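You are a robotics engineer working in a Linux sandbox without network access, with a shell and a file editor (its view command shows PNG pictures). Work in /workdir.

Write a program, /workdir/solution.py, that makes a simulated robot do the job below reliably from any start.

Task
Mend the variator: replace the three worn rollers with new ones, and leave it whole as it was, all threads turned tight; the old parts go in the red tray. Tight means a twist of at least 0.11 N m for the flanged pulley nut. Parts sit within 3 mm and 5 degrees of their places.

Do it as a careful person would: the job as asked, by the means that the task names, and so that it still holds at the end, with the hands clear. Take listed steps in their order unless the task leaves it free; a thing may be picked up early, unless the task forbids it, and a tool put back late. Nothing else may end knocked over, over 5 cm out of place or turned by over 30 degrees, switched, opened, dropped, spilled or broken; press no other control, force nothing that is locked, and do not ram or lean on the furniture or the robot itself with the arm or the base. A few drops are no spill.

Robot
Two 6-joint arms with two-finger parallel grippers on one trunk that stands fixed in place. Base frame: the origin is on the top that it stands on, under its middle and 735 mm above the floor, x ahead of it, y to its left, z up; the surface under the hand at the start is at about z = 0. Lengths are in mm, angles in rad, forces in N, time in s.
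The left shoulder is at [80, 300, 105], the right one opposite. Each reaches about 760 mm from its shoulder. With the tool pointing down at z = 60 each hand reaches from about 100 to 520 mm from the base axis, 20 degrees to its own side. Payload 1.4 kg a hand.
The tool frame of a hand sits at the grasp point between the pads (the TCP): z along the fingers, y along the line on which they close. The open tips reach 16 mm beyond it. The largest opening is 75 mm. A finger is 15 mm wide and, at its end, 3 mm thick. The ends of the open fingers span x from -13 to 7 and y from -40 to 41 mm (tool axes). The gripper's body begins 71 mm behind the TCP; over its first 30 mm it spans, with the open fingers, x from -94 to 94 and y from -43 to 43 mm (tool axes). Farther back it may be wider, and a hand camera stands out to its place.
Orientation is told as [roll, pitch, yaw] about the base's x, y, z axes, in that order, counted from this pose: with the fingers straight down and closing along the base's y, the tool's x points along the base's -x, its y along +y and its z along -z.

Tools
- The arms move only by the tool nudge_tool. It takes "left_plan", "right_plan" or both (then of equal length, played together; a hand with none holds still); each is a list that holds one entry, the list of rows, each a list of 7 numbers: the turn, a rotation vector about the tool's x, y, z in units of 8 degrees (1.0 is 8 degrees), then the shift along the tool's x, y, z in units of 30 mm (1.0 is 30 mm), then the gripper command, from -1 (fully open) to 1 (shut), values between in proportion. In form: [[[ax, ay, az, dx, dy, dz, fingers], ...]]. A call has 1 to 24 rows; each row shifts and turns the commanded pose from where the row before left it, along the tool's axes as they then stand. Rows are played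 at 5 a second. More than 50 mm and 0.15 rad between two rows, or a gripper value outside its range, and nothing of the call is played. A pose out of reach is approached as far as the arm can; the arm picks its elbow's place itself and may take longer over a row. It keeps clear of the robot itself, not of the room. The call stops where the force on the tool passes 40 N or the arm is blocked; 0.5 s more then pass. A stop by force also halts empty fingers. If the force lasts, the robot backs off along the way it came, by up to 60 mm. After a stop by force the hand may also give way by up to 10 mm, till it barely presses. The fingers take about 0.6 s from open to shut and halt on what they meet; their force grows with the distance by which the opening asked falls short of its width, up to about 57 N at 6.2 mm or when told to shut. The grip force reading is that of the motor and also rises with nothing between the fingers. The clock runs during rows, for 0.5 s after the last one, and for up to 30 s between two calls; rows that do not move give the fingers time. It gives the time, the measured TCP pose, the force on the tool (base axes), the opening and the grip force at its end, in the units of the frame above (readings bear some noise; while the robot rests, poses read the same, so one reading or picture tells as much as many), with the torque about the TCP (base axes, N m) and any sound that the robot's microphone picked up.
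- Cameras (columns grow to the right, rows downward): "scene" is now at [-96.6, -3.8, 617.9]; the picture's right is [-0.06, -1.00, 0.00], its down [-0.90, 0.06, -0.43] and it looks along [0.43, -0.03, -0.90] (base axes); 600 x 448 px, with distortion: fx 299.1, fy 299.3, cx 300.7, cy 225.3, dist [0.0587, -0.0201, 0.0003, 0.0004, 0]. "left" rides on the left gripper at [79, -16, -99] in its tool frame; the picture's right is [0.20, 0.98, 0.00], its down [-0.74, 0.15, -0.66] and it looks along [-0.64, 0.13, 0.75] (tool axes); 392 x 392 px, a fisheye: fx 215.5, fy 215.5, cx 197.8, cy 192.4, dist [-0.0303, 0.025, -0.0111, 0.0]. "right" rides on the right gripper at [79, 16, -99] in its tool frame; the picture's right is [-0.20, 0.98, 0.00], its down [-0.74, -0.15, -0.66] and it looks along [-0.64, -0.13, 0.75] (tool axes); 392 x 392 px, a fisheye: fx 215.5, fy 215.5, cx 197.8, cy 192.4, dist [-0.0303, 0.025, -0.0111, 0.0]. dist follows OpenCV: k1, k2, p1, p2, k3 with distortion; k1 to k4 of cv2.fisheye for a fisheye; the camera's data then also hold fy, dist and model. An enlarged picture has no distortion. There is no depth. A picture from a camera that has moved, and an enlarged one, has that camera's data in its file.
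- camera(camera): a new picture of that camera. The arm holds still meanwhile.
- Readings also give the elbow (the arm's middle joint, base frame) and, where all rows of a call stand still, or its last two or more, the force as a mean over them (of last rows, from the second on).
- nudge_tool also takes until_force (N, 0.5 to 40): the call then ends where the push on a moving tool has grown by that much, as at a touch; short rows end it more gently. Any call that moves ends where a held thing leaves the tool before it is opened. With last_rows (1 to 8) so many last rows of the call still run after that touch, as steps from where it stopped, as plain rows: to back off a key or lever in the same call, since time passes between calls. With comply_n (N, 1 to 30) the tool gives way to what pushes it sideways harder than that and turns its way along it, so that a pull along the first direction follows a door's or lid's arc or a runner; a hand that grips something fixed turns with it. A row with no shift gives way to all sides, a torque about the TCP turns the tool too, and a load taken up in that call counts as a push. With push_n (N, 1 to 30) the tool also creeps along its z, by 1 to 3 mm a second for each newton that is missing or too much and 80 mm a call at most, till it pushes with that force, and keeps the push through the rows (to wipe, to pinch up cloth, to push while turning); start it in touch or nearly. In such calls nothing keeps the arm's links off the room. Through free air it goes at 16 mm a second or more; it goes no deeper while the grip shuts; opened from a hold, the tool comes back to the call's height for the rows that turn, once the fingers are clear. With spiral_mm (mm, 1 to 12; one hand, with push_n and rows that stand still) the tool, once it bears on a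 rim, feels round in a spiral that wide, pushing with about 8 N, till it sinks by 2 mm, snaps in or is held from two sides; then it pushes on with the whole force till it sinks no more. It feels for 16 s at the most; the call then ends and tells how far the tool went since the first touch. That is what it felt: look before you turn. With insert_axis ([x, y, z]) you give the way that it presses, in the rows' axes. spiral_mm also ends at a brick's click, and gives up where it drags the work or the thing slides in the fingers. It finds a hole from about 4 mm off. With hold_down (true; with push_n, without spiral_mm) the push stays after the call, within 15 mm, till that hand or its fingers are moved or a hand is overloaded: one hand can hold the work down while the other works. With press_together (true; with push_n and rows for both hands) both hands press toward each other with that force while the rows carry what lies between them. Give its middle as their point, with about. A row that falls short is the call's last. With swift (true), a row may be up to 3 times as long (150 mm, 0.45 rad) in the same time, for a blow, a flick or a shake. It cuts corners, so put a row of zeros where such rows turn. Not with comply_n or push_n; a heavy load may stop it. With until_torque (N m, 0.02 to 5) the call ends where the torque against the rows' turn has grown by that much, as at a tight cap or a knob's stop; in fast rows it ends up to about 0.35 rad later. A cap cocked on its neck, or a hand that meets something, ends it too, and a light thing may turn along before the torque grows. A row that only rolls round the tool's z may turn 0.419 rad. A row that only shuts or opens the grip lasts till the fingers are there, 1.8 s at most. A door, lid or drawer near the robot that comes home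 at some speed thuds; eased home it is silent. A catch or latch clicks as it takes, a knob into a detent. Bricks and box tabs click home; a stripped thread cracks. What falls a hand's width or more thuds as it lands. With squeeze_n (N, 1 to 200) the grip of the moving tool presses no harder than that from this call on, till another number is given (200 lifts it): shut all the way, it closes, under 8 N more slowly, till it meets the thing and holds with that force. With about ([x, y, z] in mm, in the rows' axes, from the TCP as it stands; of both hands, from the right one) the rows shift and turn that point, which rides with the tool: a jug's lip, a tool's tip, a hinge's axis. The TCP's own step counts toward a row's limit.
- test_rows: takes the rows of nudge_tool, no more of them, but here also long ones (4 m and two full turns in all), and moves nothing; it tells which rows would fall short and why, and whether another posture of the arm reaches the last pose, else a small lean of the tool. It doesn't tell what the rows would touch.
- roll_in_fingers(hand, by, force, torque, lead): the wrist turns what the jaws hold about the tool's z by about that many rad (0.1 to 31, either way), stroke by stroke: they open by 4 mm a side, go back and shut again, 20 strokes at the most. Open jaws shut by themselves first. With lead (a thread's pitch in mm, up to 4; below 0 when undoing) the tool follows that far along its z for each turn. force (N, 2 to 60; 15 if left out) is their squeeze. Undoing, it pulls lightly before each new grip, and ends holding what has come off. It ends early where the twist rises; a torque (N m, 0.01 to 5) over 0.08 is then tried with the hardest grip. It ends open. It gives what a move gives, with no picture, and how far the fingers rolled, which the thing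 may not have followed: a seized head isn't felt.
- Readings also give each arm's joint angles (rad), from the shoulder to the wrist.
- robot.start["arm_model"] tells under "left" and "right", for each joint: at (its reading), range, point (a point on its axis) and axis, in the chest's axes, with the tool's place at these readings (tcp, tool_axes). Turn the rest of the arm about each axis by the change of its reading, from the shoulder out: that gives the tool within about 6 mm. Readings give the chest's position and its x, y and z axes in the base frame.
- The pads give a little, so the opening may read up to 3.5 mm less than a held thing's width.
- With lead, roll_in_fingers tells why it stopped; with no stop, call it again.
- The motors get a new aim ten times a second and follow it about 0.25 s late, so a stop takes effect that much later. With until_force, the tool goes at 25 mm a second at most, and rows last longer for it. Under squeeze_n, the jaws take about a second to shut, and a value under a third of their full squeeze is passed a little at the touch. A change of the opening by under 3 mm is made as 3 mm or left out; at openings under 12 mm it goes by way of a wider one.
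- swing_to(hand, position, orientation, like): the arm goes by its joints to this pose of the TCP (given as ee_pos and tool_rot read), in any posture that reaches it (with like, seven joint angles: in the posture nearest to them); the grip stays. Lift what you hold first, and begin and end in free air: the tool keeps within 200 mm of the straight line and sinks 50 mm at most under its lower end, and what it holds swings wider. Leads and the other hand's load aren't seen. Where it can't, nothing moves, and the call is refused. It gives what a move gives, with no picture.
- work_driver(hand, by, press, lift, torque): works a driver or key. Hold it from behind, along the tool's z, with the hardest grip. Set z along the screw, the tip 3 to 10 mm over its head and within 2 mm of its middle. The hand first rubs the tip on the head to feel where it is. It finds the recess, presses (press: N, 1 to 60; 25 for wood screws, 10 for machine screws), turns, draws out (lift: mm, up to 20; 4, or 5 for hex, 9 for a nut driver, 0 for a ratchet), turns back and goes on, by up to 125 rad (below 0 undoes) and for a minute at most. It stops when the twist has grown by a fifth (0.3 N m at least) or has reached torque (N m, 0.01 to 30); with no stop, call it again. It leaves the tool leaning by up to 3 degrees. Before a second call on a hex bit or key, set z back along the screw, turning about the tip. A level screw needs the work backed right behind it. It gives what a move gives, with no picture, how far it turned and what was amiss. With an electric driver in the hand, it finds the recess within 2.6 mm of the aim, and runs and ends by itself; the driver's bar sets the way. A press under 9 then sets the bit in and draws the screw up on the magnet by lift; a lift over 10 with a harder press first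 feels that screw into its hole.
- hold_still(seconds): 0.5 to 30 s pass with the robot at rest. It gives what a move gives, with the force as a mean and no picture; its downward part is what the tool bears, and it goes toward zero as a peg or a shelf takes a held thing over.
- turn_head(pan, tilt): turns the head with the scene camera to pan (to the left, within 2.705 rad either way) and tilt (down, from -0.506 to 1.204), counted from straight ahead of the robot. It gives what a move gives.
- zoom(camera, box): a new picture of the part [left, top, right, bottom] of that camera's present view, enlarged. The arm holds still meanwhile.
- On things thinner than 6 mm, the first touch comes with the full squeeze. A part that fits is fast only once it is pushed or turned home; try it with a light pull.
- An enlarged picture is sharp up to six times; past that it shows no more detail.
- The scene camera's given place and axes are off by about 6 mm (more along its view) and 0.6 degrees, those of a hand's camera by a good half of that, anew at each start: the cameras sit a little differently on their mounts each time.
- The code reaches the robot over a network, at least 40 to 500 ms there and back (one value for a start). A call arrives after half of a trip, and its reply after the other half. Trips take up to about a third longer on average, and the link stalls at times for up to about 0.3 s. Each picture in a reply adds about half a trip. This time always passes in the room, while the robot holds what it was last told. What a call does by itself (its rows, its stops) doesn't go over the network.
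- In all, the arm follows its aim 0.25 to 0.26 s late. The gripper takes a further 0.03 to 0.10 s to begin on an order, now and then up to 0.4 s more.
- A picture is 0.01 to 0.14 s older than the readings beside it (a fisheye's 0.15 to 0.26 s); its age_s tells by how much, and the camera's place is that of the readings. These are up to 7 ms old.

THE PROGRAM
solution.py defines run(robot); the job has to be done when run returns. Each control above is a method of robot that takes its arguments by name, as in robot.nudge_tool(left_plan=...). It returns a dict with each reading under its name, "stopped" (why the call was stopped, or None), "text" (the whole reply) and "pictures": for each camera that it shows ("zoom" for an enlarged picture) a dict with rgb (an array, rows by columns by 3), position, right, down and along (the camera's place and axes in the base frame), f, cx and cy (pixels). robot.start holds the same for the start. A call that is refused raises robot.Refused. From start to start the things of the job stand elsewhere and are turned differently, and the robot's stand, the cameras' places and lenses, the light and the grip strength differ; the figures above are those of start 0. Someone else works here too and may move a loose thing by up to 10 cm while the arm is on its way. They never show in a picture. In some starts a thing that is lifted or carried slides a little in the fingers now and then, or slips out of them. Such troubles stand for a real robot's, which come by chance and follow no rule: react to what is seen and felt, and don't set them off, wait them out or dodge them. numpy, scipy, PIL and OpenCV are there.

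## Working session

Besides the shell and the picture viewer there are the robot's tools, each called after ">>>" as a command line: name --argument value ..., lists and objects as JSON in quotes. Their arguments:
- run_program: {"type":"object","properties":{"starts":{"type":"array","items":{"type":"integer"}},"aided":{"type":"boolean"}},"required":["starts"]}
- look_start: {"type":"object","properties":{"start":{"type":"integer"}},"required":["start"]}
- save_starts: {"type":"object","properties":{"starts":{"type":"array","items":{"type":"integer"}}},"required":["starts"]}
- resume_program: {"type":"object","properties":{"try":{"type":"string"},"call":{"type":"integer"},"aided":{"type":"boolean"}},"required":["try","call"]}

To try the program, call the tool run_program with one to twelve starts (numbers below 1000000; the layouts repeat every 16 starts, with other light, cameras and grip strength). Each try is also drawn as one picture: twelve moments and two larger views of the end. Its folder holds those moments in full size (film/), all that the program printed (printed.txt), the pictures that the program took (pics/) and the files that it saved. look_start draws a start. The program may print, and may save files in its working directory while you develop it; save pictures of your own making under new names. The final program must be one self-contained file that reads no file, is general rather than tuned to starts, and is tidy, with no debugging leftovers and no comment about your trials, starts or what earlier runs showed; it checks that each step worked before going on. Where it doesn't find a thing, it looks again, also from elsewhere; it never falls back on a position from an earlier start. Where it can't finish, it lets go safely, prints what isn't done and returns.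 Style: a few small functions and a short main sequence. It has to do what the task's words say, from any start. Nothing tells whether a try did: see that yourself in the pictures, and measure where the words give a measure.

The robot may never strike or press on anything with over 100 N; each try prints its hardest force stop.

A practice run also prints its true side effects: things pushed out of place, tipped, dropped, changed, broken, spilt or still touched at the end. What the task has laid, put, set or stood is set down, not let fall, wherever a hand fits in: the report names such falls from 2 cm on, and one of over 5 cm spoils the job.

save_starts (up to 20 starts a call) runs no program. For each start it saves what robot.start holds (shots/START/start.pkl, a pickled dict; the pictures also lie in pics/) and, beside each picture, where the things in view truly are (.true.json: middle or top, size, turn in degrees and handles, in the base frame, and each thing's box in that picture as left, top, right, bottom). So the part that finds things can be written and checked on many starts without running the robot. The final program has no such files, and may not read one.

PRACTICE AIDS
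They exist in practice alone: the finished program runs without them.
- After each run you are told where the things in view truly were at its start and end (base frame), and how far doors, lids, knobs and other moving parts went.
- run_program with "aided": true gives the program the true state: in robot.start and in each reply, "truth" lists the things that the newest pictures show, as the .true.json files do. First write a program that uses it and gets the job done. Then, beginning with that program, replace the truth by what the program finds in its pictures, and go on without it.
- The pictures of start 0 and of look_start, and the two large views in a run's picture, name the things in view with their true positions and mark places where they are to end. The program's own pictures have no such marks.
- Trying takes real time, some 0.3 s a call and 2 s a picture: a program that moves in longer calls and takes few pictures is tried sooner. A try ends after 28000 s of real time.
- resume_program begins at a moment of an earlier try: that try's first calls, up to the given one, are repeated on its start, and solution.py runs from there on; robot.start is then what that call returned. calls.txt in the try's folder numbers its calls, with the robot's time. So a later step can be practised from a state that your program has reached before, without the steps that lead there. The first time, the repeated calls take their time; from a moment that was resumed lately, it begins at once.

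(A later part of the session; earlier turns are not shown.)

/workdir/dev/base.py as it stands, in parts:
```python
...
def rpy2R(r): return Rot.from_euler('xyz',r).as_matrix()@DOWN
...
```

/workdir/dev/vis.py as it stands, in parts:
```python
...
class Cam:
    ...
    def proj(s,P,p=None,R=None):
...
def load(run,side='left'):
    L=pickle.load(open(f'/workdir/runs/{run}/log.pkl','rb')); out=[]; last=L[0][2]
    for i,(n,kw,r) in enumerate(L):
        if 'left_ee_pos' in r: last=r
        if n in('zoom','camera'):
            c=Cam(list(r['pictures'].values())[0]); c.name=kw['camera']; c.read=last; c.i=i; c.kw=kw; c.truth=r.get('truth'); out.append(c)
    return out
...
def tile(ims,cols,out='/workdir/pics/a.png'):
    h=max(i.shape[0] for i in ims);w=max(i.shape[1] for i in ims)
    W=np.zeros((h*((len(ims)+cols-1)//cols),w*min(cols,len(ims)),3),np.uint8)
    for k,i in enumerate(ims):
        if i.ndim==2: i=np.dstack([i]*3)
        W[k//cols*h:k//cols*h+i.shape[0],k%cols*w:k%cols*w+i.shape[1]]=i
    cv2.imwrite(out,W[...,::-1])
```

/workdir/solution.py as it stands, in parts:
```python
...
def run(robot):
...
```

View /workdir/pics/a.png

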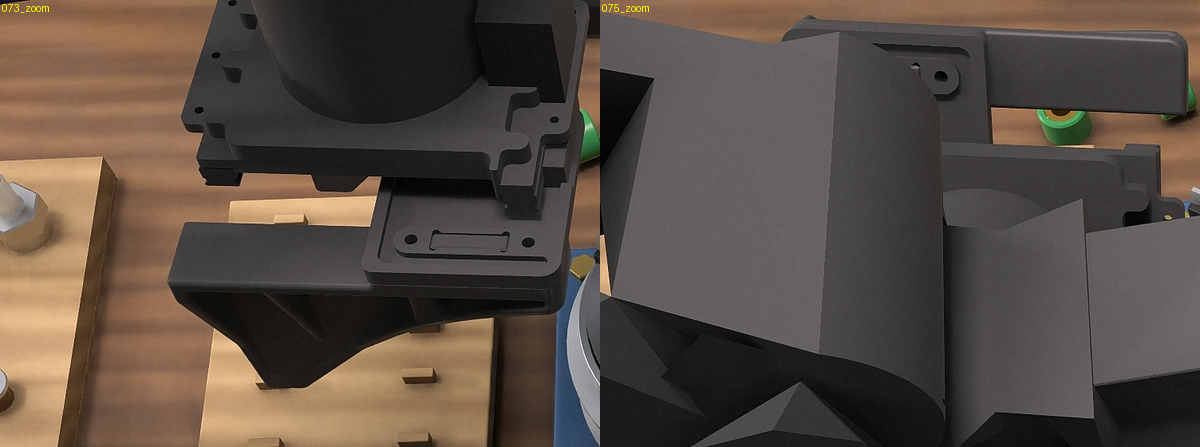

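```bash
cd /workdir/dev; grep side ../runs/006_start0/printed.txt | cut -c1-200; cat > t5.py <<'E'
from loc import *
ims=[]
for run in('006_start0','006_start2'):
    C=[c for c in load(run) if c.kw.get('box')==[120,100,276,256]]
    for side in('left','right'):
        rays=[];ws=[]
        for c in [c for c in C if c.name==side]:
            R=rpy2R(c.read[side+'_tool_rot']);p=np.array(c.read[side+'_ee_pos']); c.p=R.T@(c.p-p); c.R=R.T@c.R
            w=c.read[side+'_gripper_width']
            g=cv2.resize(c.rgb,None,fx=4,fy=4,interpolation=cv2.INTER_CUBIC).astype(float)
            dark=((g.sum(2)<150)&(g[...,0]-g[...,2]<14)).astype(np.uint8); dark=cv2.morphologyEx(dark,cv2.MORPH_OPEN,np.ones((5,5)))
            n,l,st,_=cv2.connectedComponentsWithStats(dark); dark=np.isin(l,np.nonzero(st[:,4]>20000)[0])&(dark>0)
            y,x=np.nonzero(dark); uv=(np.c_[x,y]+.5)/4-.5
            d=c.ray(uv); t=(16-c.p[2])/d[:,2]; X=c.p+d*t[:,None]
            for s in(-1,1):
                k=(abs(X[:,1]-s*(w/2+.5))<7)&(d[:,2]>0); xm=X[k,0].max(); k&=X[:,0]>xm-0.7
                print(run,side,w,s,X[k].mean(0),X[k,1].min().round(2),X[k,1].max().round(2))
            if run[-1]=='0' and w!=49.0 and (w>70 or w<1):
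                # rectified view on plane z=16
                gy,gx=np.meshgrid(np.arange(-50,50,.125),np.arange(12,-25,-.125)); u=c.proj(np.c_[gx.ravel(),gy.ravel(),np.full(gx.size,16)]).astype(np.float32)
                ims.append(np.clip(cv2.remap(c.rgb,u.reshape(gx.shape+(2,)),None,cv2.INTER_CUBIC)*1.8,0,255).astype(np.uint8))
tile(ims,2)
E
python3 t5.py
```

```text
side t 78.7 p [199.  150.5 157.3] rpy [ -7.91  -0.29 -90.01] F [-1.7, 1.3, -2.1] T [0.0, -0.01, 0.04] w 75.1 0.0 q [0.873, -0.049, 0.0, 1.751, 1.525, 1.463, -0.703] 
side t 81.9 p [200.5 149.3 162.7] rpy [ 50.71  -0.11 -90.01] F [0.5, -0.5, 1.5] T [0.04, 0.09, -0.01] w 75.1 0.0 q [1.51, -0.318, 0.0, 2.185, 1.199, 2.454, -0.096] 
006_start0 left 75.1 -1 [  8.52 -39.05  16.  ] -39.98 -37.97
006_start0 left 75.1 1 [ 8.87 38.95 16.  ] 37.63 40.17
006_start0 left 49.0 -1 [  8.44 -26.08  16.  ] -26.92 -25.13
006_start0 left 49.0 1 [ 9.23 25.99 16.  ] 24.86 27.05
006_start0 left 0.0 -1 [ 8.58  0.57 16.  ] -0.77 1.68
006_start0 left 0.0 1 [ 8.58  0.57 16.  ] -0.77 1.68
006_start0 right 75.1 -1 [  7.8  -42.96  16.  ] -44.43 -41.16
006_start0 right 75.1 1 [ 7.81 37.12 16.  ] 35.8 38.2
006_start0 right 49.0 -1 [  7.48 -29.92  16.  ] -31.38 -28.23
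006_start0 right 49.0 1 [ 7.68 23.73 16.  ] 22.32 24.81
006_start0 right 0.0 -1 [ 7.44 -3.17 16.  ] -4.94 -1.38
006_start0 right 0.0 1 [ 7.44 -3.17 16.  ] -4.94 -1.38
006_start2 left 75.1 -1 [  3.97 -40.48  16.  ] -41.56 -39.39
006_start2 left 75.1 1 [ 4.62 37.34 16.  ] 36.12 38.58
006_start2 left 48.9 -1 [  4.25 -27.17  16.  ] -28.16 -26.08
006_start2 left 48.9 1 [ 4.56 24.5  16.  ] 23.34 25.73
006_start2 left 0.0 -1 [ 4.57 -1.48 16.  ] -2.84 -0.16
006_start2 left 0.0 1 [ 4.57 -1.48 16.  ] -2.84 -0.16
006_start2 right 75.1 -1 [  6.99 -40.17  16.  ] -41.54 -38.68
006_start2 right 75.1 1 [ 6.56 40.83 16.  ] 39.49 41.95
006_start2 right 48.9 -1 [  7.3  -26.83  16.  ] -28.04 -25.32
006_start2 right 48.9 1 [ 6.85 27.31 16.  ] 26.12 28.39
006_start2 right 0.0 -1 [ 7.43  0.22 16.  ] -1.41 1.85
006_start2 right 0.0 1 [ 7.43  0.22 16.  ] -1.41 1.85
```

View /workdir/pics/a.png

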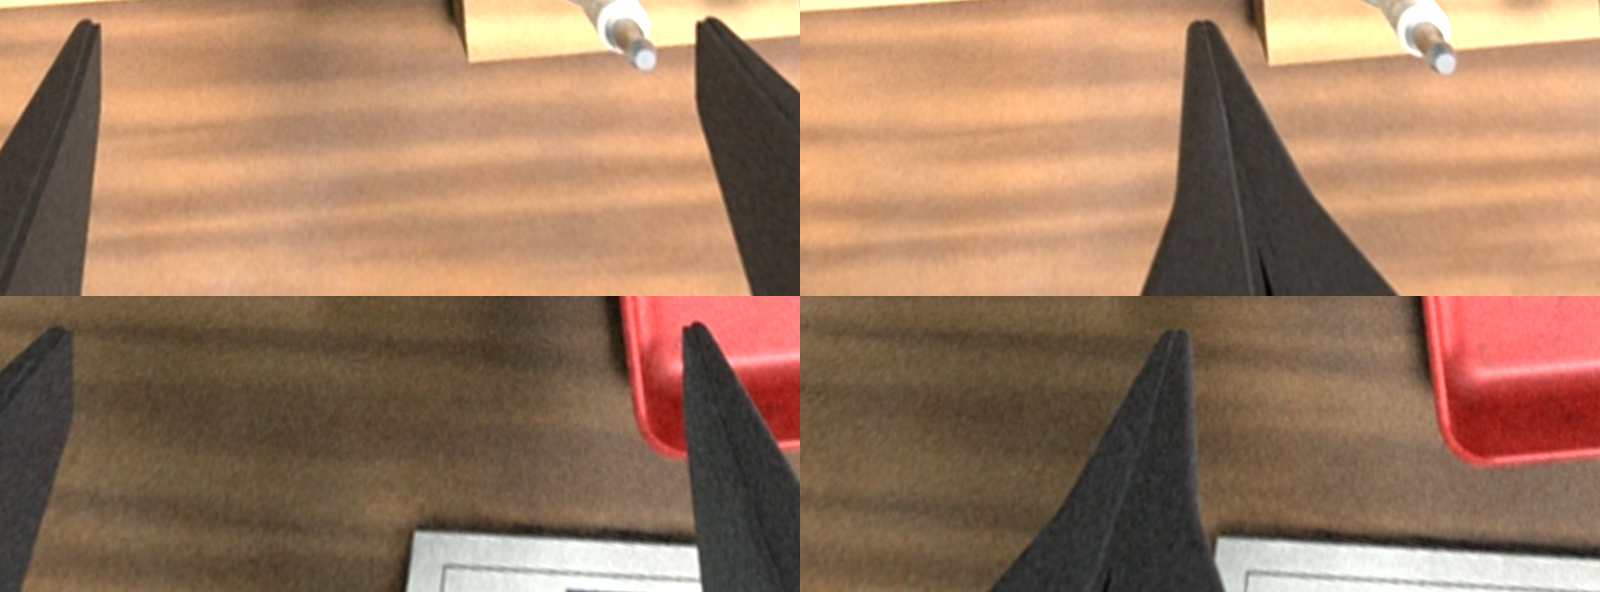

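```bash
cd /workdir/dev
cat > t6.py <<'E'
from loc import *
ims=[]
C=load('006_start0')
c=[c for c in C if c.name=='left' and c.model=='fisheye'][0]
R=rpy2R(c.read['left_tool_rot']);p=np.array(c.read['left_ee_pos']); c.p=R.T@(c.p-p)+[-2.3,0.2,-0.3]; c.R=R.T@c.R
def rect(c,y,gain):
    gx,gz=np.meshgrid(np.arange(-110,60,.25),np.arange(-100,25,.25)); u=c.proj(np.c_[gx.ravel(),np.full(gx.size,y),gz.ravel()]).astype(np.float32)
    im=np.clip(cv2.remap(c.rgb,u.reshape(gx.shape+(2,)),None,cv2.INTER_CUBIC)*gain,0,255).astype(np.uint8)
    for x in range(-100,60,20): cv2.line(im,((x+110)*4,0),((x+110)*4,499),(0,255,0) if x==0 else (90,90,0),1)
    for z in range(-100,25,20): cv2.line(im,(0,(z+100)*4),(679,(z+100)*4),(0,255,0) if z==0 else (90,90,0),1)
    return im
ims.append(rect(c,37.5,2.5))
c=[c for c in load('005_start0') if c.name=='scene'][1]
R=rpy2R(c.read['left_tool_rot']);p=np.array(c.read['left_ee_pos'])
R=rv(np.radians([1.2,-2,-4.4]))@R
c.p=R.T@(c.p-p); c.R=R.T@c.R
ims.append(rect(c,-37.5,2))
c=Cam(pickle.load(open('../shots/1/start.pkl','rb'))['pictures']['scene'])
tile(ims,2)
E
python3 t6.py
```

```text
(no output)
```

View /workdir/pics/a.png

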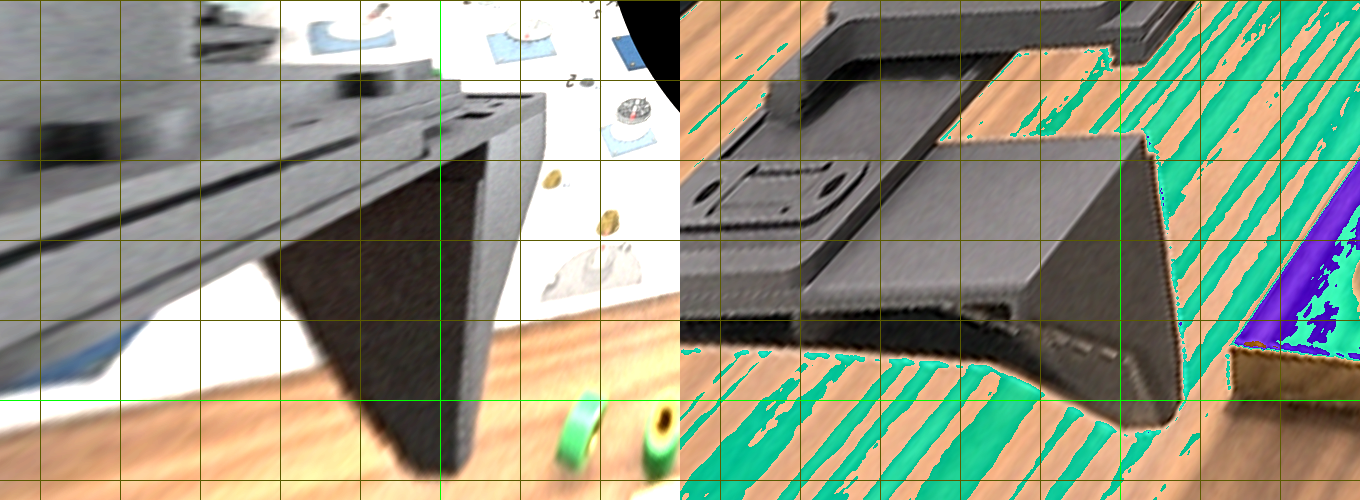

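```bash
mkdir -p /workdir/src; cd /workdir/src; cat > a_geom.py <<'E'
"""Mends a scooter variator: nut and ramp plate off, worn rollers out, new ones in, plate and nut back on.

Lengths are in mm and angles in rad; poses are 4 x 4 matrices. The arms' readings are some millimetres and degrees
off, so each hand keeps an estimate of its error, which it renews whenever its camera sees the variator.
"""
import itertools

import cv2
import numpy as np
from scipy.ndimage import map_coordinates
from scipy.spatial.transform import Rotation

UP = np.array([0., 0., 1.])
DOWN = np.diag([-1., 1., -1.])
TIP = 16.


class Trouble(Exception):
    """A step has failed and cannot be mended."""


# ---------------------------------------------------------------- poses

def turn(vector):
    return cv2.Rodrigues(np.asarray(vector, float))[0]


def pose(position=(0, 0, 0), rotation=np.eye(3)):
    T = np.eye(4)
    T[:3, :3], T[:3, 3] = rotation, position
    return T


def upright(position, yaw=0.):
    return pose(position, turn(yaw * UP))


def hand_pose(tips, yaw, pitch=0.):
    """The tool's pose with the middle of the fingertips at a point, leaning about the line on which they close."""
    return pose(tips, turn(yaw * UP) @ turn([0, pitch, 0]) @ DOWN) @ pose([0, 0, -TIP])


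def place(T, points):
    return np.asarray(points, float) @ T[:3, :3].T + T[:3, 3]


def moved(T, step):
    """T shifted by step[:3] and turned on the spot by step[3:], both in the base's axes."""
    step = np.r_[step, np.zeros(6 - len(step))]
    return pose(T[:3, 3] + step[:3], turn(step[3:]) @ T[:3, :3])


def step_to(A, B):
    return np.r_[B[:3, 3] - A[:3, 3], Rotation.from_matrix(B[:3, :3] @ A[:3, :3].T).as_rotvec()]


def carried(offset):
    """The matrix that takes a small step of a body at one point to its step at another point, offset from it."""
    M = np.eye(6)
    M[:3, 3:] = np.cross(np.eye(3), offset).T
    return M


def wrap(angle, period=2 * np.pi):
    return (angle + period / 2) % period - period / 2


def heading(vector):
    return np.arctan2(vector[1], vector[0])


def flat(angle):
    return np.array([np.cos(angle), np.sin(angle), 0.])


def spread(*sigmas):
    return np.diag(np.square(sigmas))


def grid(*ranges):
    return np.array(list(itertools.product(*ranges)), float)


E
cat > b_vision.py <<'E'
# ---------------------------------------------------------------- shapes
# A shape is a list of convex parts, each covering those before it: (corners, colour, sign). The sign tells whether
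# the part shows more (1) or less (-1) of the colour than what lies around it; a part without a colour only covers.

def drum(radius, *heights, at=(0, 0), sides=48):
    angles = np.arange(sides) * 2 * np.pi / sides
    return np.array([[at[0] + radius * np.cos(a), at[1] + radius * np.sin(a), z] for z in heights for a in angles])


def finger(side, opening):
    tip = [(6.3, 0, 16), (6.3, 1.9, 16), (-7, 0, 16), (-7, 1.9, 16)]
    knee = [(7.5, 0, -9), (7.5, 6.5, -9), (-24, 0, -9), (-24, 6.5, -9)]
    root = [(11, 0, -66), (11, 28, -66), (-60, 0, -62), (-60, 28, -62)]
    return [(np.array(part) + [0, opening / 2, 0]) * [1, side, 1] for part in (knee + root, tip + knee)]


BOLTS = [(drum(5.3, 10, 12.4, at=at, sides=12), 'blue', -1) for at in grid((-59, 59), (-59, 59))]
BODY = [(grid((-70, 70), (-70, 70), (0, 8)), 'blue', 1), *BOLTS, (drum(57.5, 32), None, 0),
        (drum(57.5, 57.3), 'light', 1), (drum(50.85, 73.25), 'light', 1)]


# ---------------------------------------------------------------- pictures

class View:
    """An enlarged picture, the pose of its camera, and the parts that hide things in it."""

    def __init__(self, picture, camera, covers=()):
        self.camera, self.covers = camera, list(covers)
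        self.f, self.middle = picture['f'], np.array([picture['cx'], picture['cy']])
        r, g, b = cv2.GaussianBlur(picture['rgb'].astype(np.float32), (0, 0), 0.7).transpose(2, 0, 1)
        self.colours = dict(light=(r + g + b) / 3, blue=b - r, gold=(r + g) / 2 - b, green=g - (r + b) / 2,
                            red=r - (g + b) / 2, warm=r)
        self.size = np.array(r.shape[::-1])

    def project(self, points):
        seen = (points - self.camera[:3, 3]) @ self.camera[:3, :3]
        return self.f * seen[..., :2] / np.maximum(seen[..., 2:], 1) + self.middle

    def point_at(self, pixel, height):
        ray = self.camera[:3, :3] @ np.r_[(np.asarray(pixel) - self.middle) / self.f, 1]
        return self.camera[:3, 3] + ray * (height - self.camera[2, 3]) / ray[2]

    def sample(self, colour, pixels):
        return map_coordinates(self.colours[colour], [pixels[..., 1], pixels[..., 0]], order=1, mode='nearest')

    def share(self, colour):
        return self.colours[colour] / (self.colours['light'] + 8)

    def holds(self, pixels, margin=3):
        return ((pixels >= margin) & (pixels < self.size - 1 - margin)).all(-1)

    def hull(self, corners):
        pixels = self.project(corners).clip(-2e4, 2e4)
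        order = cv2.convexHull(pixels.astype(np.float32), returnPoints=False)[:, 0]
        return corners[order], pixels[order]

    def outline(self, shape, T, spacing=5):
        """The shape's visible edges: for each part its points, their outward pixel normals, colour and sign."""
        hidden, edges = np.zeros(self.size[::-1], np.uint8), []
        parts = [(place(T, corners), colour, sign) for corners, colour, sign in shape]
        for corners, colour, sign in reversed(parts + [(cover, None, 0) for cover in self.covers]):
            ends, pixels = self.hull(corners)
            if colour:
                sides = np.roll(pixels, -1, 0) - pixels
                run = np.r_[0, np.cumsum(np.linalg.norm(sides, axis=1))]
                at = np.interp(np.arange(0.5, run[-1], max(spacing, run[-1] / 400)), run, np.arange(len(run)))
                k = at.astype(int)
                points = ends[k] + (at - k)[:, None] * (np.roll(ends, -1, 0) - ends)[k]
                normals = sides[k][:, ::-1] * [1, -1] / np.diff(run)[k, None]
                u = self.project(points)
                free = self.holds(u)
                free[free] = hidden[tuple(u[free].round().astype(int).T[::-1])] == 0
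                edges.append((points[free], normals[free], colour, sign))
            cv2.fillConvexPoly(hidden, pixels.round().astype(np.int32), 1)
            cv2.polylines(hidden, [pixels.round().astype(np.int32)], True, 1, 4)
        return edges

    def contrast(self, colour, pixels, normals, gap):
        inner, outer = pixels - gap * normals, pixels + gap * normals
        level = (self.sample('light', inner) + self.sample('light', outer)) / 2 + 15
        return (self.sample(colour, inner) - self.sample(colour, outer)) / level

    def scores(self, shape, T, shifts=np.zeros((1, 3)), gap=2.):
        """How well the shape's edges show, from -1 to 1, with T moved by each of the shifts."""
        marks = [np.tanh(5 * sign * self.contrast(colour, self.project(points + shifts[:, None]), normals, gap))
                 for points, normals, colour, sign in self.outline(shape, T)]
        marks = np.concatenate(marks, 1)
        return marks.sum(1) / max(marks.shape[1], 10)

    def search(self, shape, poses, shifts, gap):
        """The best of all the poses under all the shifts; the shape may be a function of the pose."""
        tried = [self.scores(shape(T) if callable(shape) else shape, T, shifts, gap) for T in poses]
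        k, j = np.unravel_index(np.argmax(tried), np.shape(tried))
        return moved(poses[k], shifts[j])

    def match(self, shape, T, reach):
        """Seeks each edge point of the shape within reach pixels: points, normals, pixels found, how many sought."""
        offsets = np.arange(-reach - 0.5, reach + 0.6, 0.5)
        found, sought = [], 0
        for points, normals, colour, sign in self.outline(shape, T):
            line = self.project(points)[:, None] + offsets[:, None] * normals[:, None]
            rise = sign * (self.sample(colour, line - 0.5 * normals[:, None])
                           - self.sample(colour, line + 0.5 * normals[:, None]))
            k = np.argmax(rise * np.exp(-0.5 * (offsets / reach) ** 2), 1).clip(1, len(offsets) - 2)
            i = np.arange(len(k))
            before, peak, after = rise[i, k - 1], rise[i, k], rise[i, k + 1]
            fine = 0.25 * np.clip((before - after) / np.minimum(before - 2 * peak + after, -1e-6), -2, 2)
            pixels = line[i, k] + fine[:, None] * normals
            good = (peak >= 0.9 * np.maximum(before, after)) & (sign * self.contrast(colour, pixels, normals, 1.5) > 0.07)
            found.append((points[good], normals[good], pixels[good]))
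            sought += len(points)
        return *map(np.concatenate, zip(*found)), sought

    def fit(self, shape, guess, doubt, start=None, reaches=(8, 5, 3, 2, 2)):
        """Lays the shape onto its edges, given a guess with its covariance: pose, covariance, share of edges met."""
        T, prior = guess if start is None else start, np.linalg.inv(doubt)
        tiny = np.array([0.05] * 3 + [5e-4] * 3)
        for reach in reaches:
            points, normals, pixels, sought = self.match(shape(T) if callable(shape) else shape, T, reach)
            own = place(np.linalg.inv(T), points)

            def misses(T):
                return ((self.project(place(T, own)) - pixels) * normals).sum(1)

            for _ in range(4):
                miss = misses(T)
                slope = np.array([misses(moved(T, step)) - miss for step in np.diag(tiny)]).T / tiny
                weight = 1 / (1 + (miss / max(0.4, reach / 5)) ** 2) / max(0.7, reach / 3) ** 2
                firmness = slope.T * weight @ slope + prior
                T = moved(T, np.linalg.solve(firmness, prior @ step_to(T, guess) - slope.T * weight @ miss))
        return T, np.linalg.inv(firmness), np.sum(np.abs(misses(T)) < 0.8 + self.f / 2000) / max(sought, 20)


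def lens_pose(picture):
    axes = np.array([picture['right'], picture['down'], picture['along']], float).T
    return pose(picture['position'], Rotation.from_matrix(axes).as_matrix())


def enlarge(robot, name, camera, points):
    """An enlarged picture of the part of a camera's view that holds the points."""
    lens = robot.start['pictures'][name]
    seen = place(np.linalg.inv(camera), points)
    off = np.linalg.norm(seen[:, :2], axis=1, keepdims=True) + 1e-9
    angle = np.arctan2(off, seen[:, 2:])
    radius = angle if lens.get('model') == 'fisheye' else np.tan(np.minimum(angle, 1.3))
    size = np.array(lens['rgb'].shape[1::-1])
    pixels = (lens['f'] * radius * seen[:, :2] / off + [lens['cx'], lens['cy']]).clip(0, size)
    extent = size * np.clip(max(np.ptp(pixels, axis=0) / size), 1 / 6, 1)
    corner = ((pixels.min(0) + pixels.max(0) - extent) / 2).clip(0, size - extent)
    return robot.zoom(camera=name, box=[int(v) for v in (*corner, *(corner + extent))])['pictures']['zoom']


E
cat > ../dev/build.py <<'E'
import glob
src=''.join(open(f).read() for f in sorted(glob.glob('/workdir/src/[a-z]_*.py')))
open('/workdir/dev/core.py','w').write(src)
E
cd ../dev; cat > dv.py <<'E'
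"""dev helpers on top of core"""
from core import *
import pickle
np.set_printoptions(precision=2,suppress=True,linewidth=200)
def logs(run): return pickle.load(open(f'/workdir/runs/{run}/log.pkl','rb'))
def readpose(r,side): return pose(r[side+'_ee_pos'],Rotation.from_euler('xyz',r[side+'_tool_rot']).as_matrix()@DOWN)
def zooms(run):
    last=None
    for i,(n,kw,r) in enumerate(logs(run)):
        if 'left_ee_pos' in r: last=r
        if n=='zoom': yield i,kw,r['pictures']['zoom'],last
def overlay(rgb,v,items,sc=2,gain=1.):
    im=cv2.resize(np.clip(rgb*float(gain),0,255).astype(np.uint8),None,fx=sc,fy=sc,interpolation=cv2.INTER_CUBIC)
    k=0
    for shape,T in items:
        for P,n,c,s in v.outline(shape(T) if callable(shape) else shape,T):
            col=[(255,0,0),(0,255,255),(255,255,0),(255,0,255)][k%4]; k+=1
            for u in (v.project(P)+.5)*sc-.5: cv2.circle(im,(int(round(u[0]*4)),int(round(u[1]*4))),4,col,-1,cv2.LINE_AA,2)
    return im
def tile(ims,cols,out='/workdir/pics/a.png'):
    h=max(i.shape[0] for i in ims);w=max(i.shape[1] for i in ims)
    W=np.zeros((h*((len(ims)+cols-1)//cols),w*min(cols,len(ims)),3),np.uint8)
    for k,i in enumerate(ims):
        if i.ndim==2: i=np.dstack([i]*3)
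        W[k//cols*h:k//cols*h+i.shape[0],k%cols*w:k%cols*w+i.shape[1]]=i
    cv2.imwrite(out,W[...,::-1])
def six(s): return np.r_[s[:3],np.degrees(s[3:])]
E
cat > t7.py <<'E'
from dv import *
import time
ims=[]
for run in('006_start0','006_start2'):
  for i,kw,pic,r in zooms(run):
    if kw['box']!=[120,100,276,256]: continue
    side=kw['camera']; w=r[side+'_gripper_width']
    if w<1: continue
    t=time.time()
    M=np.linalg.inv(readpose(r,side))@lens_pose(pic); v=View(pic,M)
    sh=[(p,*look) for s in(-1,1) for p,look in zip(finger(s,w),[(None,0),('warm',-1)])]
    sh=[sh[1],sh[3],sh[0],sh[2]]
    T=v.search(sh,[pose()],grid(*[np.arange(-9,9.1,1.5)]*3),2.5)
    T,c,q=v.fit(sh,pose(),spread(5,5,5,1e-4,1e-4,1e-4),T,(4,3,2,2))
    print(run,side,w,six(step_to(pose(),T))[:3],np.sqrt(np.diag(c))[:3],round(q,2),round(time.time()-t,2))
    if w>70: ims.append(overlay(pic['rgb'],v,[(sh,T)],2,1.5)[160:520])
tile(ims,2)
E
python3 build.py; python3 t7.py
```

```text
006_start0 left 75.1 [ 2.88 -0.08  1.24] [0.09 0.04 0.15] 0.82 0.07
006_start0 left 49.0 [ 3.1  -0.15  1.03] [0.11 0.04 0.22] 0.81 0.05
006_start0 right 75.1 [ 3.21 -2.41 -1.9 ] [0.09 0.04 0.15] 0.67 0.04
006_start0 right 49.0 [ 3.3  -2.42 -1.94] [0.12 0.04 0.23] 0.73 0.04
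006_start2 left 75.1 [-1.75 -1.45  1.92] [0.09 0.04 0.16] 0.8 0.05
006_start2 left 48.9 [-1.36 -1.19  1.77] [0.11 0.04 0.23] 0.84 0.04
006_start2 right 75.1 [ 3.29  0.87 -2.9 ] [0.08 0.03 0.14] 0.8 0.04
006_start2 right 48.9 [ 4.05  0.93 -3.35] [0.11 0.03 0.2 ] 0.82 0.04
```

View /workdir/pics/a.png

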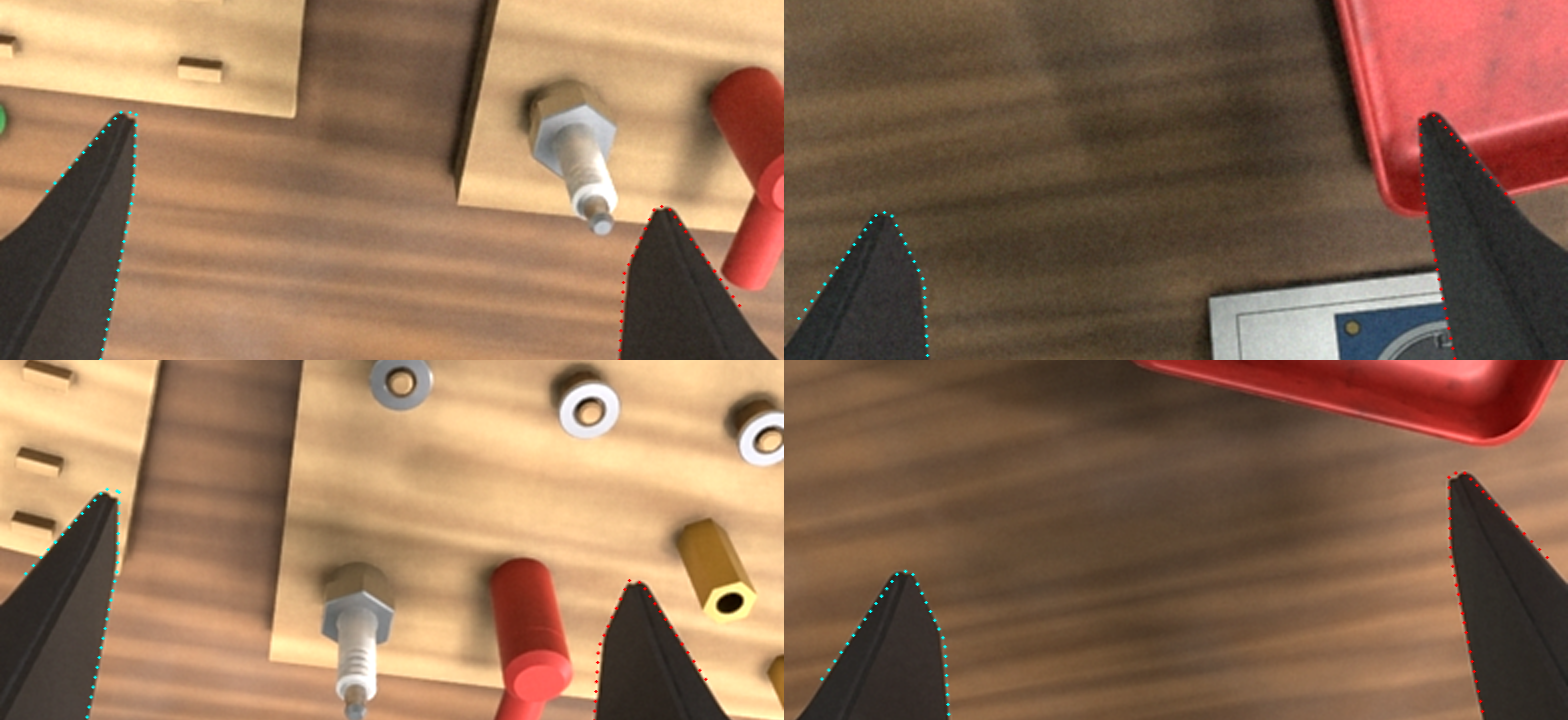

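```bash
cd /workdir/dev; cat > t8.py <<'E'
from dv import *
from scipy.optimize import minimize
D=[]
for run in('006_start0','006_start2'):
  for i,kw,pic,r in zooms(run):
    if kw['box']!=[120,100,276,256]: continue
    side=kw['camera']; w=r[side+'_gripper_width']
    if w<1: continue
    D.append([View(pic,np.linalg.inv(readpose(r,side))@lens_pose(pic)),w,None])
def sh(x,w):
    def finger(side):
        tip = [(6.3, x[5], 15.5), (6.3, x[0], 15.5), (x[1], x[5], 16), (x[1], x[0], 16),(4.5,x[5],16),(4.5,x[0],16)]
        knee = [(7.5, x[5], -9), (7.5, x[2], -9), (x[3], x[5], -9), (x[3], x[2], -9)]
        root = [(11, 0, -66), (11, 28, -66), (-60, 0, -62), (-60, 28, -62)]
        return [(np.array(part) + [0, w / 2, 0]) * [1, side, 1] for part in (knee + root, tip + knee)]
    a,b=finger(-1),finger(1)
    return [(a[1],'warm',-1),(b[1],'warm',-1),(a[0],None,0),(b[0],None,0)]
x=np.array([1.9,-7,6.5,-24,0,0.])
for d in D: d[2]=d[0].search(sh(x,d[1]),[pose()],grid(*[np.arange(-9,9.1,1.5)]*3),2.5)
def cost(x,pr=False):
    tot=0
    for v,w,T in D:
        T,c,q=v.fit(sh(x,w),pose(),spread(5,5,5,1e-4,1e-4,1e-4),T,(4,2,2))
        P,n,u,k=v.match(sh(x,w),T,3); e=((v.project(P)-u)*n).sum(1); tot+=np.mean(np.log1p((e/.5)**2))
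        if pr: print(w,T[:3,3],q)
    return tot/len(D)
print(cost(x))
s=minimize(cost,x,method='Nelder-Mead',options=dict(maxfev=400,initial_simplex=x+np.vstack([np.zeros(6),np.diag([.5,1.5,.7,2,1,.4])])))
print(s.x,s.fun); cost(s.x,True)
E
time python3 t8.py
```

```text
0.9200622950428038
[  2.59  -5.07   6.09 -25.25  -0.76  -0.24] 0.36376203163568505
75.1 [ 3.02 -0.16  0.55] 0.9875
49.0 [ 3.43 -0.28 -0.13] 0.987012987012987
75.1 [ 3.24 -2.25 -1.91] 0.8352941176470589
49.0 [ 3.35 -2.26 -2.78] 0.918918918918919
75.1 [-1.55 -1.46  1.09] 0.9753086419753086
48.9 [-1.09 -1.32  0.49] 0.987012987012987
75.1 [ 3.42  0.92 -3.51] 0.9880952380952381
48.9 [ 4.37  1.06 -4.44] 0.9871794871794872
real	0m20.278s
user	0m20.274s
sys	0m0.153s
```

```bash
cd /workdir/src; python3 - <<'E'
s=open('b_vision.py').read()
a=s.index('def finger(');b=s.index('BOLTS =')
s=s[:a]+'''def fingers(opening):
    """The corners of the two fingers' ends and of their roots, in the tool's frame."""
    end = [(x, y, z) for x, z in ((6.3, 15.5), (4.5, 16), (-5.1, 16)) for y in (0.15, 3)]
    knee = [(x, y, -9) for x in (7.5, -25.3) for y in (0.15, 6.5)]
    root = [(x, y, -64) for x in (11, -62) for y in (0.15, 28)]
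    return [(np.array(part) + [0, opening / 2, 0]) * [1, side, 1] for part in (end + knee, knee + root) for side in (-1, 1)]


'''+s[b:]
open('b_vision.py','w').write(s)
E
cat > c_hand.py <<'E'
# ---------------------------------------------------------------- hands

class Hand:
    """One arm with its gripper and camera. All poses given to it and by it are true ones, as far as it knows."""

    JOINTS = [0, 1, 3, 4, 5, 6]
    PLAY = np.radians([0.2, 0.15, 0.2, 0.3, 0.3, 0.3])

    def __init__(self, robot, side):
        self.robot, self.side, self.reply, self.grip = robot, side, robot.start, -1.
        model, chest = robot.start['arm_model'][side], np.array(robot.start['chest position'])
        self.axes, self.pivots, self.rest, self.limits = (np.array(model[key])[self.JOINTS]
                                                          for key in ('axis', 'point', 'at', 'range'))
        self.pivots += chest
        self.home = self.reading
        self.mount = np.linalg.inv(self.reading) @ lens_pose(robot.start['pictures'][side])
        # The error's terms: joint offsets, sag, play, the tool's own offset, and that of the whole bench.
        self.error = np.zeros(30)
        self.doubt = spread(*np.radians([1, 1, 1, 1.5, 2.5, 3.5]), *np.radians([0, 1, 5, 10, 5, 0]) / 1000, *self.PLAY,
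                            1, 1, 1, *[0.007] * 3, 4, 4, 2, 0.005, 0.005, 0.012)

    def tell(self, name):
        return np.array(self.reply[f'{self.side}_{name}'], float)

    @property
    def reading(self):
        return pose(self.tell('ee_pos'), Rotation.from_euler('xyz', self.tell('tool_rot')).as_matrix() @ DOWN)

    @property
    def joints(self):
        return self.tell('joint angles')[self.JOINTS]

    @property
    def opening(self):
        return float(self.tell('gripper_width'))

    @property
    def pose(self):
        return moved(self.reading, self.error_terms(self.joints) @ self.error)

    def chain(self, joints):
        """The tool's pose at these joint angles, and its step for a turn of each joint."""
        T, axes, pivots = np.eye(4), [], []
        for axis, pivot, angle in zip(self.axes, self.pivots, joints - self.rest):
            axes.append(T[:3, :3] @ axis)
            pivots.append(place(T, pivot))
            R = turn(axis * angle)
            T = T @ pose(pivot - R @ pivot, R)
        T = T @ self.home
        return T, np.c_[np.cross(axes, T[:3, 3] - np.array(pivots)), axes].T

    def error_terms(self, joints):
        T, J = self.chain(joints)
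        lever = (carried(T[:3, :3] @ [-44, 0, -90]) @ J)[2]
        return np.hstack([J, J * lever, J, np.kron(np.eye(2), T[:3, :3]), carried(T[:3, 3] - [250, 0, 0])])

    def solve(self, T):
        """The joint readings that bring the tool to T, and how far they stay from their limits (below 0: out of reach)."""
        bearing = heading(T[:3, 3] - self.pivots[0])
        roll = wrap(heading(T[:3, 1]) - np.pi / 2 - bearing)
        joints = np.array([bearing * self.axes[0, 2], 0.3, 1.5, 1.3, np.pi / 2, roll * self.axes[5, 2]])
        for _ in range(25):
            at, J = self.chain(joints)
            miss = step_to(moved(at, self.error_terms(joints) @ self.error), T)
            change = np.linalg.lstsq(J, miss, rcond=None)[0]
            joints = joints + change / max(1, np.abs(change).max() / 0.4)
            if np.abs(change).max() < 2e-4:
                return joints, min(np.min(joints - self.limits[:, 0]), np.min(self.limits[:, 1] - joints))
        return joints, -1.

    def reaches(self, *poses, slack=0.03):
        return all(self.solve(T)[1] > slack for T in poses)

    def leaned(self, T):
        """T, with the fingers leaning away from the shoulder if the wrist cannot bend far enough for it."""
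        for _ in range(30):
            joints, slack = self.solve(T)
            if joints[3] < self.limits[3, 1] - 0.02 and slack > -1:
                break
            T = moved(T, np.r_[0, 0, 0, -0.02 * flat(heading(T[:3, 3] - self.pivots[0]) + np.pi / 2)])
        return T

    def call(self, name, **arguments):
        before = self.joints
        self.reply = getattr(self.robot, name)(**arguments)
        change = np.linalg.norm(self.joints - before)
        keep = np.ones(30)
        keep[12:18] = np.exp(-change / 0.6)
        self.error *= keep
        self.doubt *= np.outer(keep, keep)
        self.doubt[12:18, 12:18] += spread(*self.PLAY) * (1 - keep[12] ** 2 + min(0.1, change * 20))
        return self.reply['stopped']

    def play(self, steps, rest=1, **options):
        """Plays steps given in the tool's own axes; tells why it was stopped, if it was."""
        steps = [*steps, *[np.zeros(6)] * rest]
        rows = [[*map(float, np.r_[step[3:] / np.radians(8), step[:3] / 30]), float(self.grip)] for step in steps]
        for first in range(0, len(rows), 24):
            if stopped := self.call('nudge_tool', **{f'{self.side}_plan': [rows[first:first + 24]]}, **options):
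                return stopped
        return None

    def follow(self, poses, pace=30., **options):
        """Moves by as much as lies between these poses, one after the other, at pace mm a row."""
        aims = [self.chain(self.solve(T)[0])[0] for T in poses]
        steps = []
        for A, B in itertools.pairwise(aims):
            whole = step_to(A, B)
            count = int(max(np.linalg.norm(whole[:3]) / pace, np.linalg.norm(whole[3:]) / 0.14)) + 1
            way = [moved(A, whole * k / count) for k in range(count + 1)]
            steps += [step_to(np.eye(4), np.linalg.inv(a) @ b) for a, b in itertools.pairwise(way)]
        return self.play(steps, **options)

    def shift(self, vector, **options):
        return self.follow([self.pose, moved(self.pose, vector)], **options)

    def go(self, T, within=None, **options):
        """Moves straight to T; with within, it goes on correcting till it is that near."""
        stopped = self.follow([self.pose, T], **options)
        for _ in range(5 if within else 0):
            miss = step_to(self.pose, T)
            if stopped or np.linalg.norm(miss * [1, 1, 0.5, 40, 40, 40]) < within:
                break
            stopped = self.follow([self.pose, moved(self.pose, 0.8 * miss)], **options)
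        return stopped

    def travel(self, T, height=155., pace=30.):
        """Goes up to the height, across and down to T."""
        start = self.pose
        ends = [self.leaned(moved(E, max(0, height - E[2, 3]) * UP)) for E in (start, T)]
        first, last = (self.solve(E)[0] for E in ends)
        count = int(max(np.abs(last - first).max() / 0.13, np.linalg.norm(ends[1][:3, 3] - ends[0][:3, 3]) / pace)) + 1
        way = []
        for part in np.linspace(0, 1, count + 1)[1:-1]:
            joints = first + part * (last - first)
            turned = moved(self.chain(joints)[0], self.error_terms(joints) @ self.error)
            way.append(self.leaned(pose(ends[0][:3, 3] * (1 - part) + ends[1][:3, 3] * part, turned[:3, :3])))
        if stopped := self.follow([start, ends[0], *way, ends[1], self.leaned(T)], pace + 5):
            raise Trouble(f'the {self.side} arm was stopped on its way: {stopped}')

    def open_to(self, width):
        self.grip = 1 - 2 * min(width, 75) / 75
        self.play([], rest=1)

    def shut(self, force):
        self.grip = 1.
        self.play([], rest=1, squeeze_n=force)
        return self.opening

    def look(self, points):
        T = self.pose
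        picture = enlarge(self.robot, self.side, T @ self.mount, points)
        return View(picture, T @ self.mount, [place(T, part) for part in fingers(self.opening)])

    def find_fingers(self):
        """Learns where the camera sits from where it shows the open fingertips."""
        parts = fingers(self.opening)
        shape = [(part, 'warm', -1) for part in parts[:2]] + [(part, None, 0) for part in parts[2:]]
        view = View(enlarge(self.robot, self.side, self.mount, grid((25, -20), (-55, 55), [TIP])), self.mount)
        rough = view.search(shape, [pose()], grid(*[np.arange(-10.5, 11, 1.5)] * 3), 2.5)
        T, _, met = view.fit(shape, pose(), spread(5, 5, 5, 1e-4, 1e-4, 1e-4), rough, (4, 3, 2, 2))
        if met > 0.6:
            self.mount = np.linalg.inv(T) @ self.mount
        return met > 0.6

    def sight(self, shape, T, also=np.zeros((0, 3))):
        """Looks at a shape whose pose is known and learns the arm's error from it. Gives the view, or None."""
        view = self.look(np.vstack([place(T, drum(82, 0, sides=8)), place(T, drum(58, 95, sides=8)), also]))
        slope = -carried(T[:3, 3] - self.pose[:3, 3]) @ self.error_terms(self.joints)
        doubt = slope @ self.doubt @ slope.T + spread(*[0.05] * 3, *[3e-4] * 3)
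        reach = np.clip(3 * np.sqrt(np.trace(doubt[:2, :2])), 4, 36)
        across = grid(*[np.linspace(-reach, reach, 13)] * 2) @ view.camera[:3, :2].T
        rough = view.search(shape, [moved(T, [0, 0, 0, 0, 0, a * reach / 300]) for a in (-1, 0, 1)], across, 2 + reach / 4)
        seen, left, met = view.fit(shape, T, doubt, rough, (12, 8, 6, 4, 3, 2, 2) if reach > 10 else (5, 3, 2, 2))
        self.met = met
        if met < 0.4:
            return None
        gain = self.doubt @ slope.T @ np.linalg.inv(doubt)
        self.doubt = self.doubt - gain @ (doubt - left) @ gain.T
        back, true = T @ np.linalg.inv(seen), T @ np.linalg.inv(seen) @ self.pose
        for _ in range(2):
            self.error = self.error - gain @ carried(T[:3, 3] - true[:3, 3]) @ step_to(self.pose, true)
        view.camera, view.covers = back @ view.camera, [place(back, cover) for cover in view.covers]
        return view


E
cat > d_scene.py <<'E'
# ---------------------------------------------------------------- the bench as the head sees it

PLATE_Z, NUT_Z = 77., 101.
NUT = [(drum(13.6, 0.3, 2), 'gold', 1), (drum(10.97, 2, 14, sides=6), 'gold', 1), (drum(6.2, 14), 'gold', -1)]
COVERED = [*BODY, (drum(47.7, 79.4), None, 0), (drum(14, 90, 115), None, 0)]


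def head_view(robot, camera, points):
    return View(enlarge(robot, 'scene', camera, points), camera)


def find_variator(robot):
    """The variator's pose and the true pose of the head's camera, or None."""
    camera = lens_pose(robot.camera(camera='scene')['pictures']['scene'])
    view = head_view(robot, camera, grid((40, 520), (-330, 330), [0]))
    spots = grid(np.arange(120, 440, 5), np.arange(-260, 260, 5), [0])
    rough = view.search(COVERED, [upright([250, 0, 0], yaw) for yaw in np.radians(np.arange(-45, 45, 6))],
                        spots - [250, 0, 0], 4)
    view = head_view(robot, camera, place(rough, drum(115, 0, 90, sides=8)))
    seen, _, met = view.fit(COVERED, rough, spread(15, 15, 6, 0.01, 0.01, 0.1), reaches=(20, 14, 8, 5, 3, 3, 2))
    if met < 0.5:
        return None
    # The variator stands upright on the table, so what is seen of its height and tilt is the camera's error.
    off = carried(camera[:3, 3] - seen[:3, 3])
    doubt = np.linalg.inv(off) @ spread(3.5, 3.5, 4.5, 0.006, 0.006, 0.006) @ np.linalg.inv(off).T
    tilt = step_to(upright([*seen[:2, 3], 0], heading(seen[:3, 0])), seen)[2:5]
    true = moved(seen, -doubt[:, 2:5] @ np.linalg.solve(doubt[2:5, 2:5], tilt))
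    variator = upright([*true[:2, 3], 0], heading(true[:3, 0]))
    return variator, variator @ np.linalg.inv(seen) @ camera


E
cd ../dev; cat >> dv.py <<'E'
class Rec:
    def __init__(s,robot): s._r=robot; s.start=robot.start; s.Refused=robot.Refused; s.log=[('start',{},robot.start)]
    def __getattr__(s,n):
        f=getattr(s._r,n)
        def g(**kw):
            r=f(**kw); s.log.append((n,kw,r)); return r
        return g
    def save(s): pickle.dump(s.log,open('log.pkl','wb'))
LOG=[]
def say(*a):
    if not LOG: LOG.append(open('dbg.txt','w'))
    print(*a,file=LOG[0],flush=True)
def show(h,tag='',ref=None):
    r=h.reply; T=h.pose; tip=place(T,[0,0,TIP])-(0 if ref is None else ref[:3,3])
    say(tag,'t',r['time'],'tip',tip,'rpy',np.degrees(Rotation.from_matrix(T[:3,:3]@DOWN).as_euler('xyz')),'F',h.tell('ft_force'),'T',h.tell('ft_torque'),'w',h.opening,h.tell('grip_force'),'q4,6',h.joints[[3,5]],r['stopped'] or '')
def truth(r,name): return [t for t in r['truth'] if name in t['name']]
def extra(r):
    return [l for l in r['text'].split('\n') if not l.startswith(('left_','right_','chest','head pan','time','left joints','right joints','truth'))]
E
python3 build.py; cd ..; cat > solution.py <<'E'
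import sys; sys.path.insert(0,'/workdir/dev')
from dv import *
def run(robot):
    robot=Rec(robot)
    try: go(robot)
    finally: robot.save()
def go(robot):
    V,cam=find_variator(robot); say('V',six(step_to(pose(),V)),six(step_to(lens_pose(robot.start['pictures']['scene']),cam)))
    h=Hand(robot,'left'); m=h.mount.copy(); say(h.find_fingers(),h.mount[:3,3]-m[:3,3])
    b=heading(V[:3,3]-h.pivots[0])
    def sight(tag):
        p=h.pose; v=h.sight(COVERED,V); say(tag,'met',round(h.met,2),six(step_to(p,h.pose))); return v
    for a in(0,1.2,-1.2,0):
        h.travel(hand_pose(V[:3,3]+142*UP,b+a)); sight(a); show(h,'',V)
    v=h.look(place(V,drum(20,100,116)))
    N=v.search(NUT,[V@upright(NUT_Z*UP,a) for a in np.radians(np.arange(-30,30,3))],np.zeros((1,3)),3)
    N,c,met=v.fit(NUT,N,spread(1,1,1,.01,.01,.1)); say('nut',six(step_to(V,N)),met)
    yaw=b+wrap(heading(N[:3,0])-b,np.pi/3)
    h.open_to(32)
    G=hand_pose(V[:3,3]+105.5*UP,yaw)
    h.go(moved(G,14*UP),0.6); sight('above'); h.go(moved(G,14*UP),0.6)
    h.go(G,0.6,pace=8); sight('at'); h.go(G,0.6); show(h,'at',V)
    h.look(place(V,drum(25,100,116)))
    h.shut(30); show(h,'shut',V); sight('shut')
    h.call('roll_in_fingers',hand='left',by=-6.28,force=30,lead=-1.25); show(h,'rolled',V); say(extra(h.reply),truth(h.reply,'nut'))
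    sight('rolled');show(h,'rolled',V)
    h.look(place(V,drum(25,100,116)))
    r=robot.camera(camera='scene'); say(truth(r,'pulley'),truth(r,'sheave'))
E
```

```text
(no output)
```

>>> run_program --starts '[0]' --aided true

```text
start 0: the program ran to its end; ended at 137 s after 36 calls; force stops 0; side effects: none; picture: runs/007_start0/film.png
truly, at the start (base frame, mm): finned sheave middle [225.0, 30.0, 33.0], turned -90.0 degrees; sliding sheave middle [225.0, 30.0, 67.0], turned -90.0 degrees; green roller middle [348.0, 93.0, 10.0], turned -156.0 degrees; green roller middle [339.0, 137.0, 8.0], turned 68.0 degrees; green roller middle [65.0, 63.0, 10.0], turned 146.0 degrees; dark ramp plate middle [224.0, 30.0, 89.0], turned -90.0 degrees; flanged pulley nut middle [225.0, 30.0, 108.0], turned -90.0 degrees; red tray top [290.0, -164.0, 4.0], turned -83.0 degrees; new spark plug middle [310.0, 310.0, 39.0], turned -90.0 degrees; red plug boot middle [312.0, 360.0, 40.0], turned 0.0 degrees; tall head nut middle [320.0, 410.0, 32.0], turned -90.0 degrees; thick head washer middle [235.0, 310.0, 27.0], turned -90.0 degrees; tall head nut middle [275.0, 410.0, 32.0], turned -90.0 degrees; thick head washer middle [235.0, 360.0, 27.0], turned -90.0 degrees; tall head nut middle [320.0, 460.0, 32.0], turned -90.0 degrees; wooden peg board middle [250.0, 385.0, 15.0], turned -90.0 degrees
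truly, at the end (base frame, mm): finned sheave middle [225.0, 30.0, 33.0], turned -90.0 degrees; sliding sheave middle [225.0, 30.0, 67.0], turned -90.0 degrees; green roller middle [348.0, 93.0, 10.0], turned -156.0 degrees; green roller middle [339.0, 137.0, 8.0], turned 68.0 degrees; green roller middle [65.0, 63.0, 10.0], turned 146.0 degrees; dark ramp plate middle [224.0, 30.0, 89.0], turned -90.0 degrees; flanged pulley nut middle [225.0, 30.0, 109.0], turned 26.0 degrees; red tray top [290.0, -164.0, 4.0], turned -83.0 degrees; wooden roller cradle middle [250.0, 179.0, 8.0], turned -91.0 degrees; red tray middle [290.0, -164.0, 14.0], turned -83.0 degrees; variator leaflet middle [499.0, -64.0, 133.0], turned -92.0 degrees; thick head washer middle [235.0, 310.0, 27.0], turned -90.0 degrees; black fin damper middle [185.0, 310.0, 16.0], turned -90.0 degrees; new spark plug middle [310.0, 310.0, 39.0], turned -90.0 degrees; black fin damper middle [185.0, 355.0, 16.0], turned -90.0 degrees; thick head washer middle [235.0, 360.0, 27.0], turned -90.0 degrees
```

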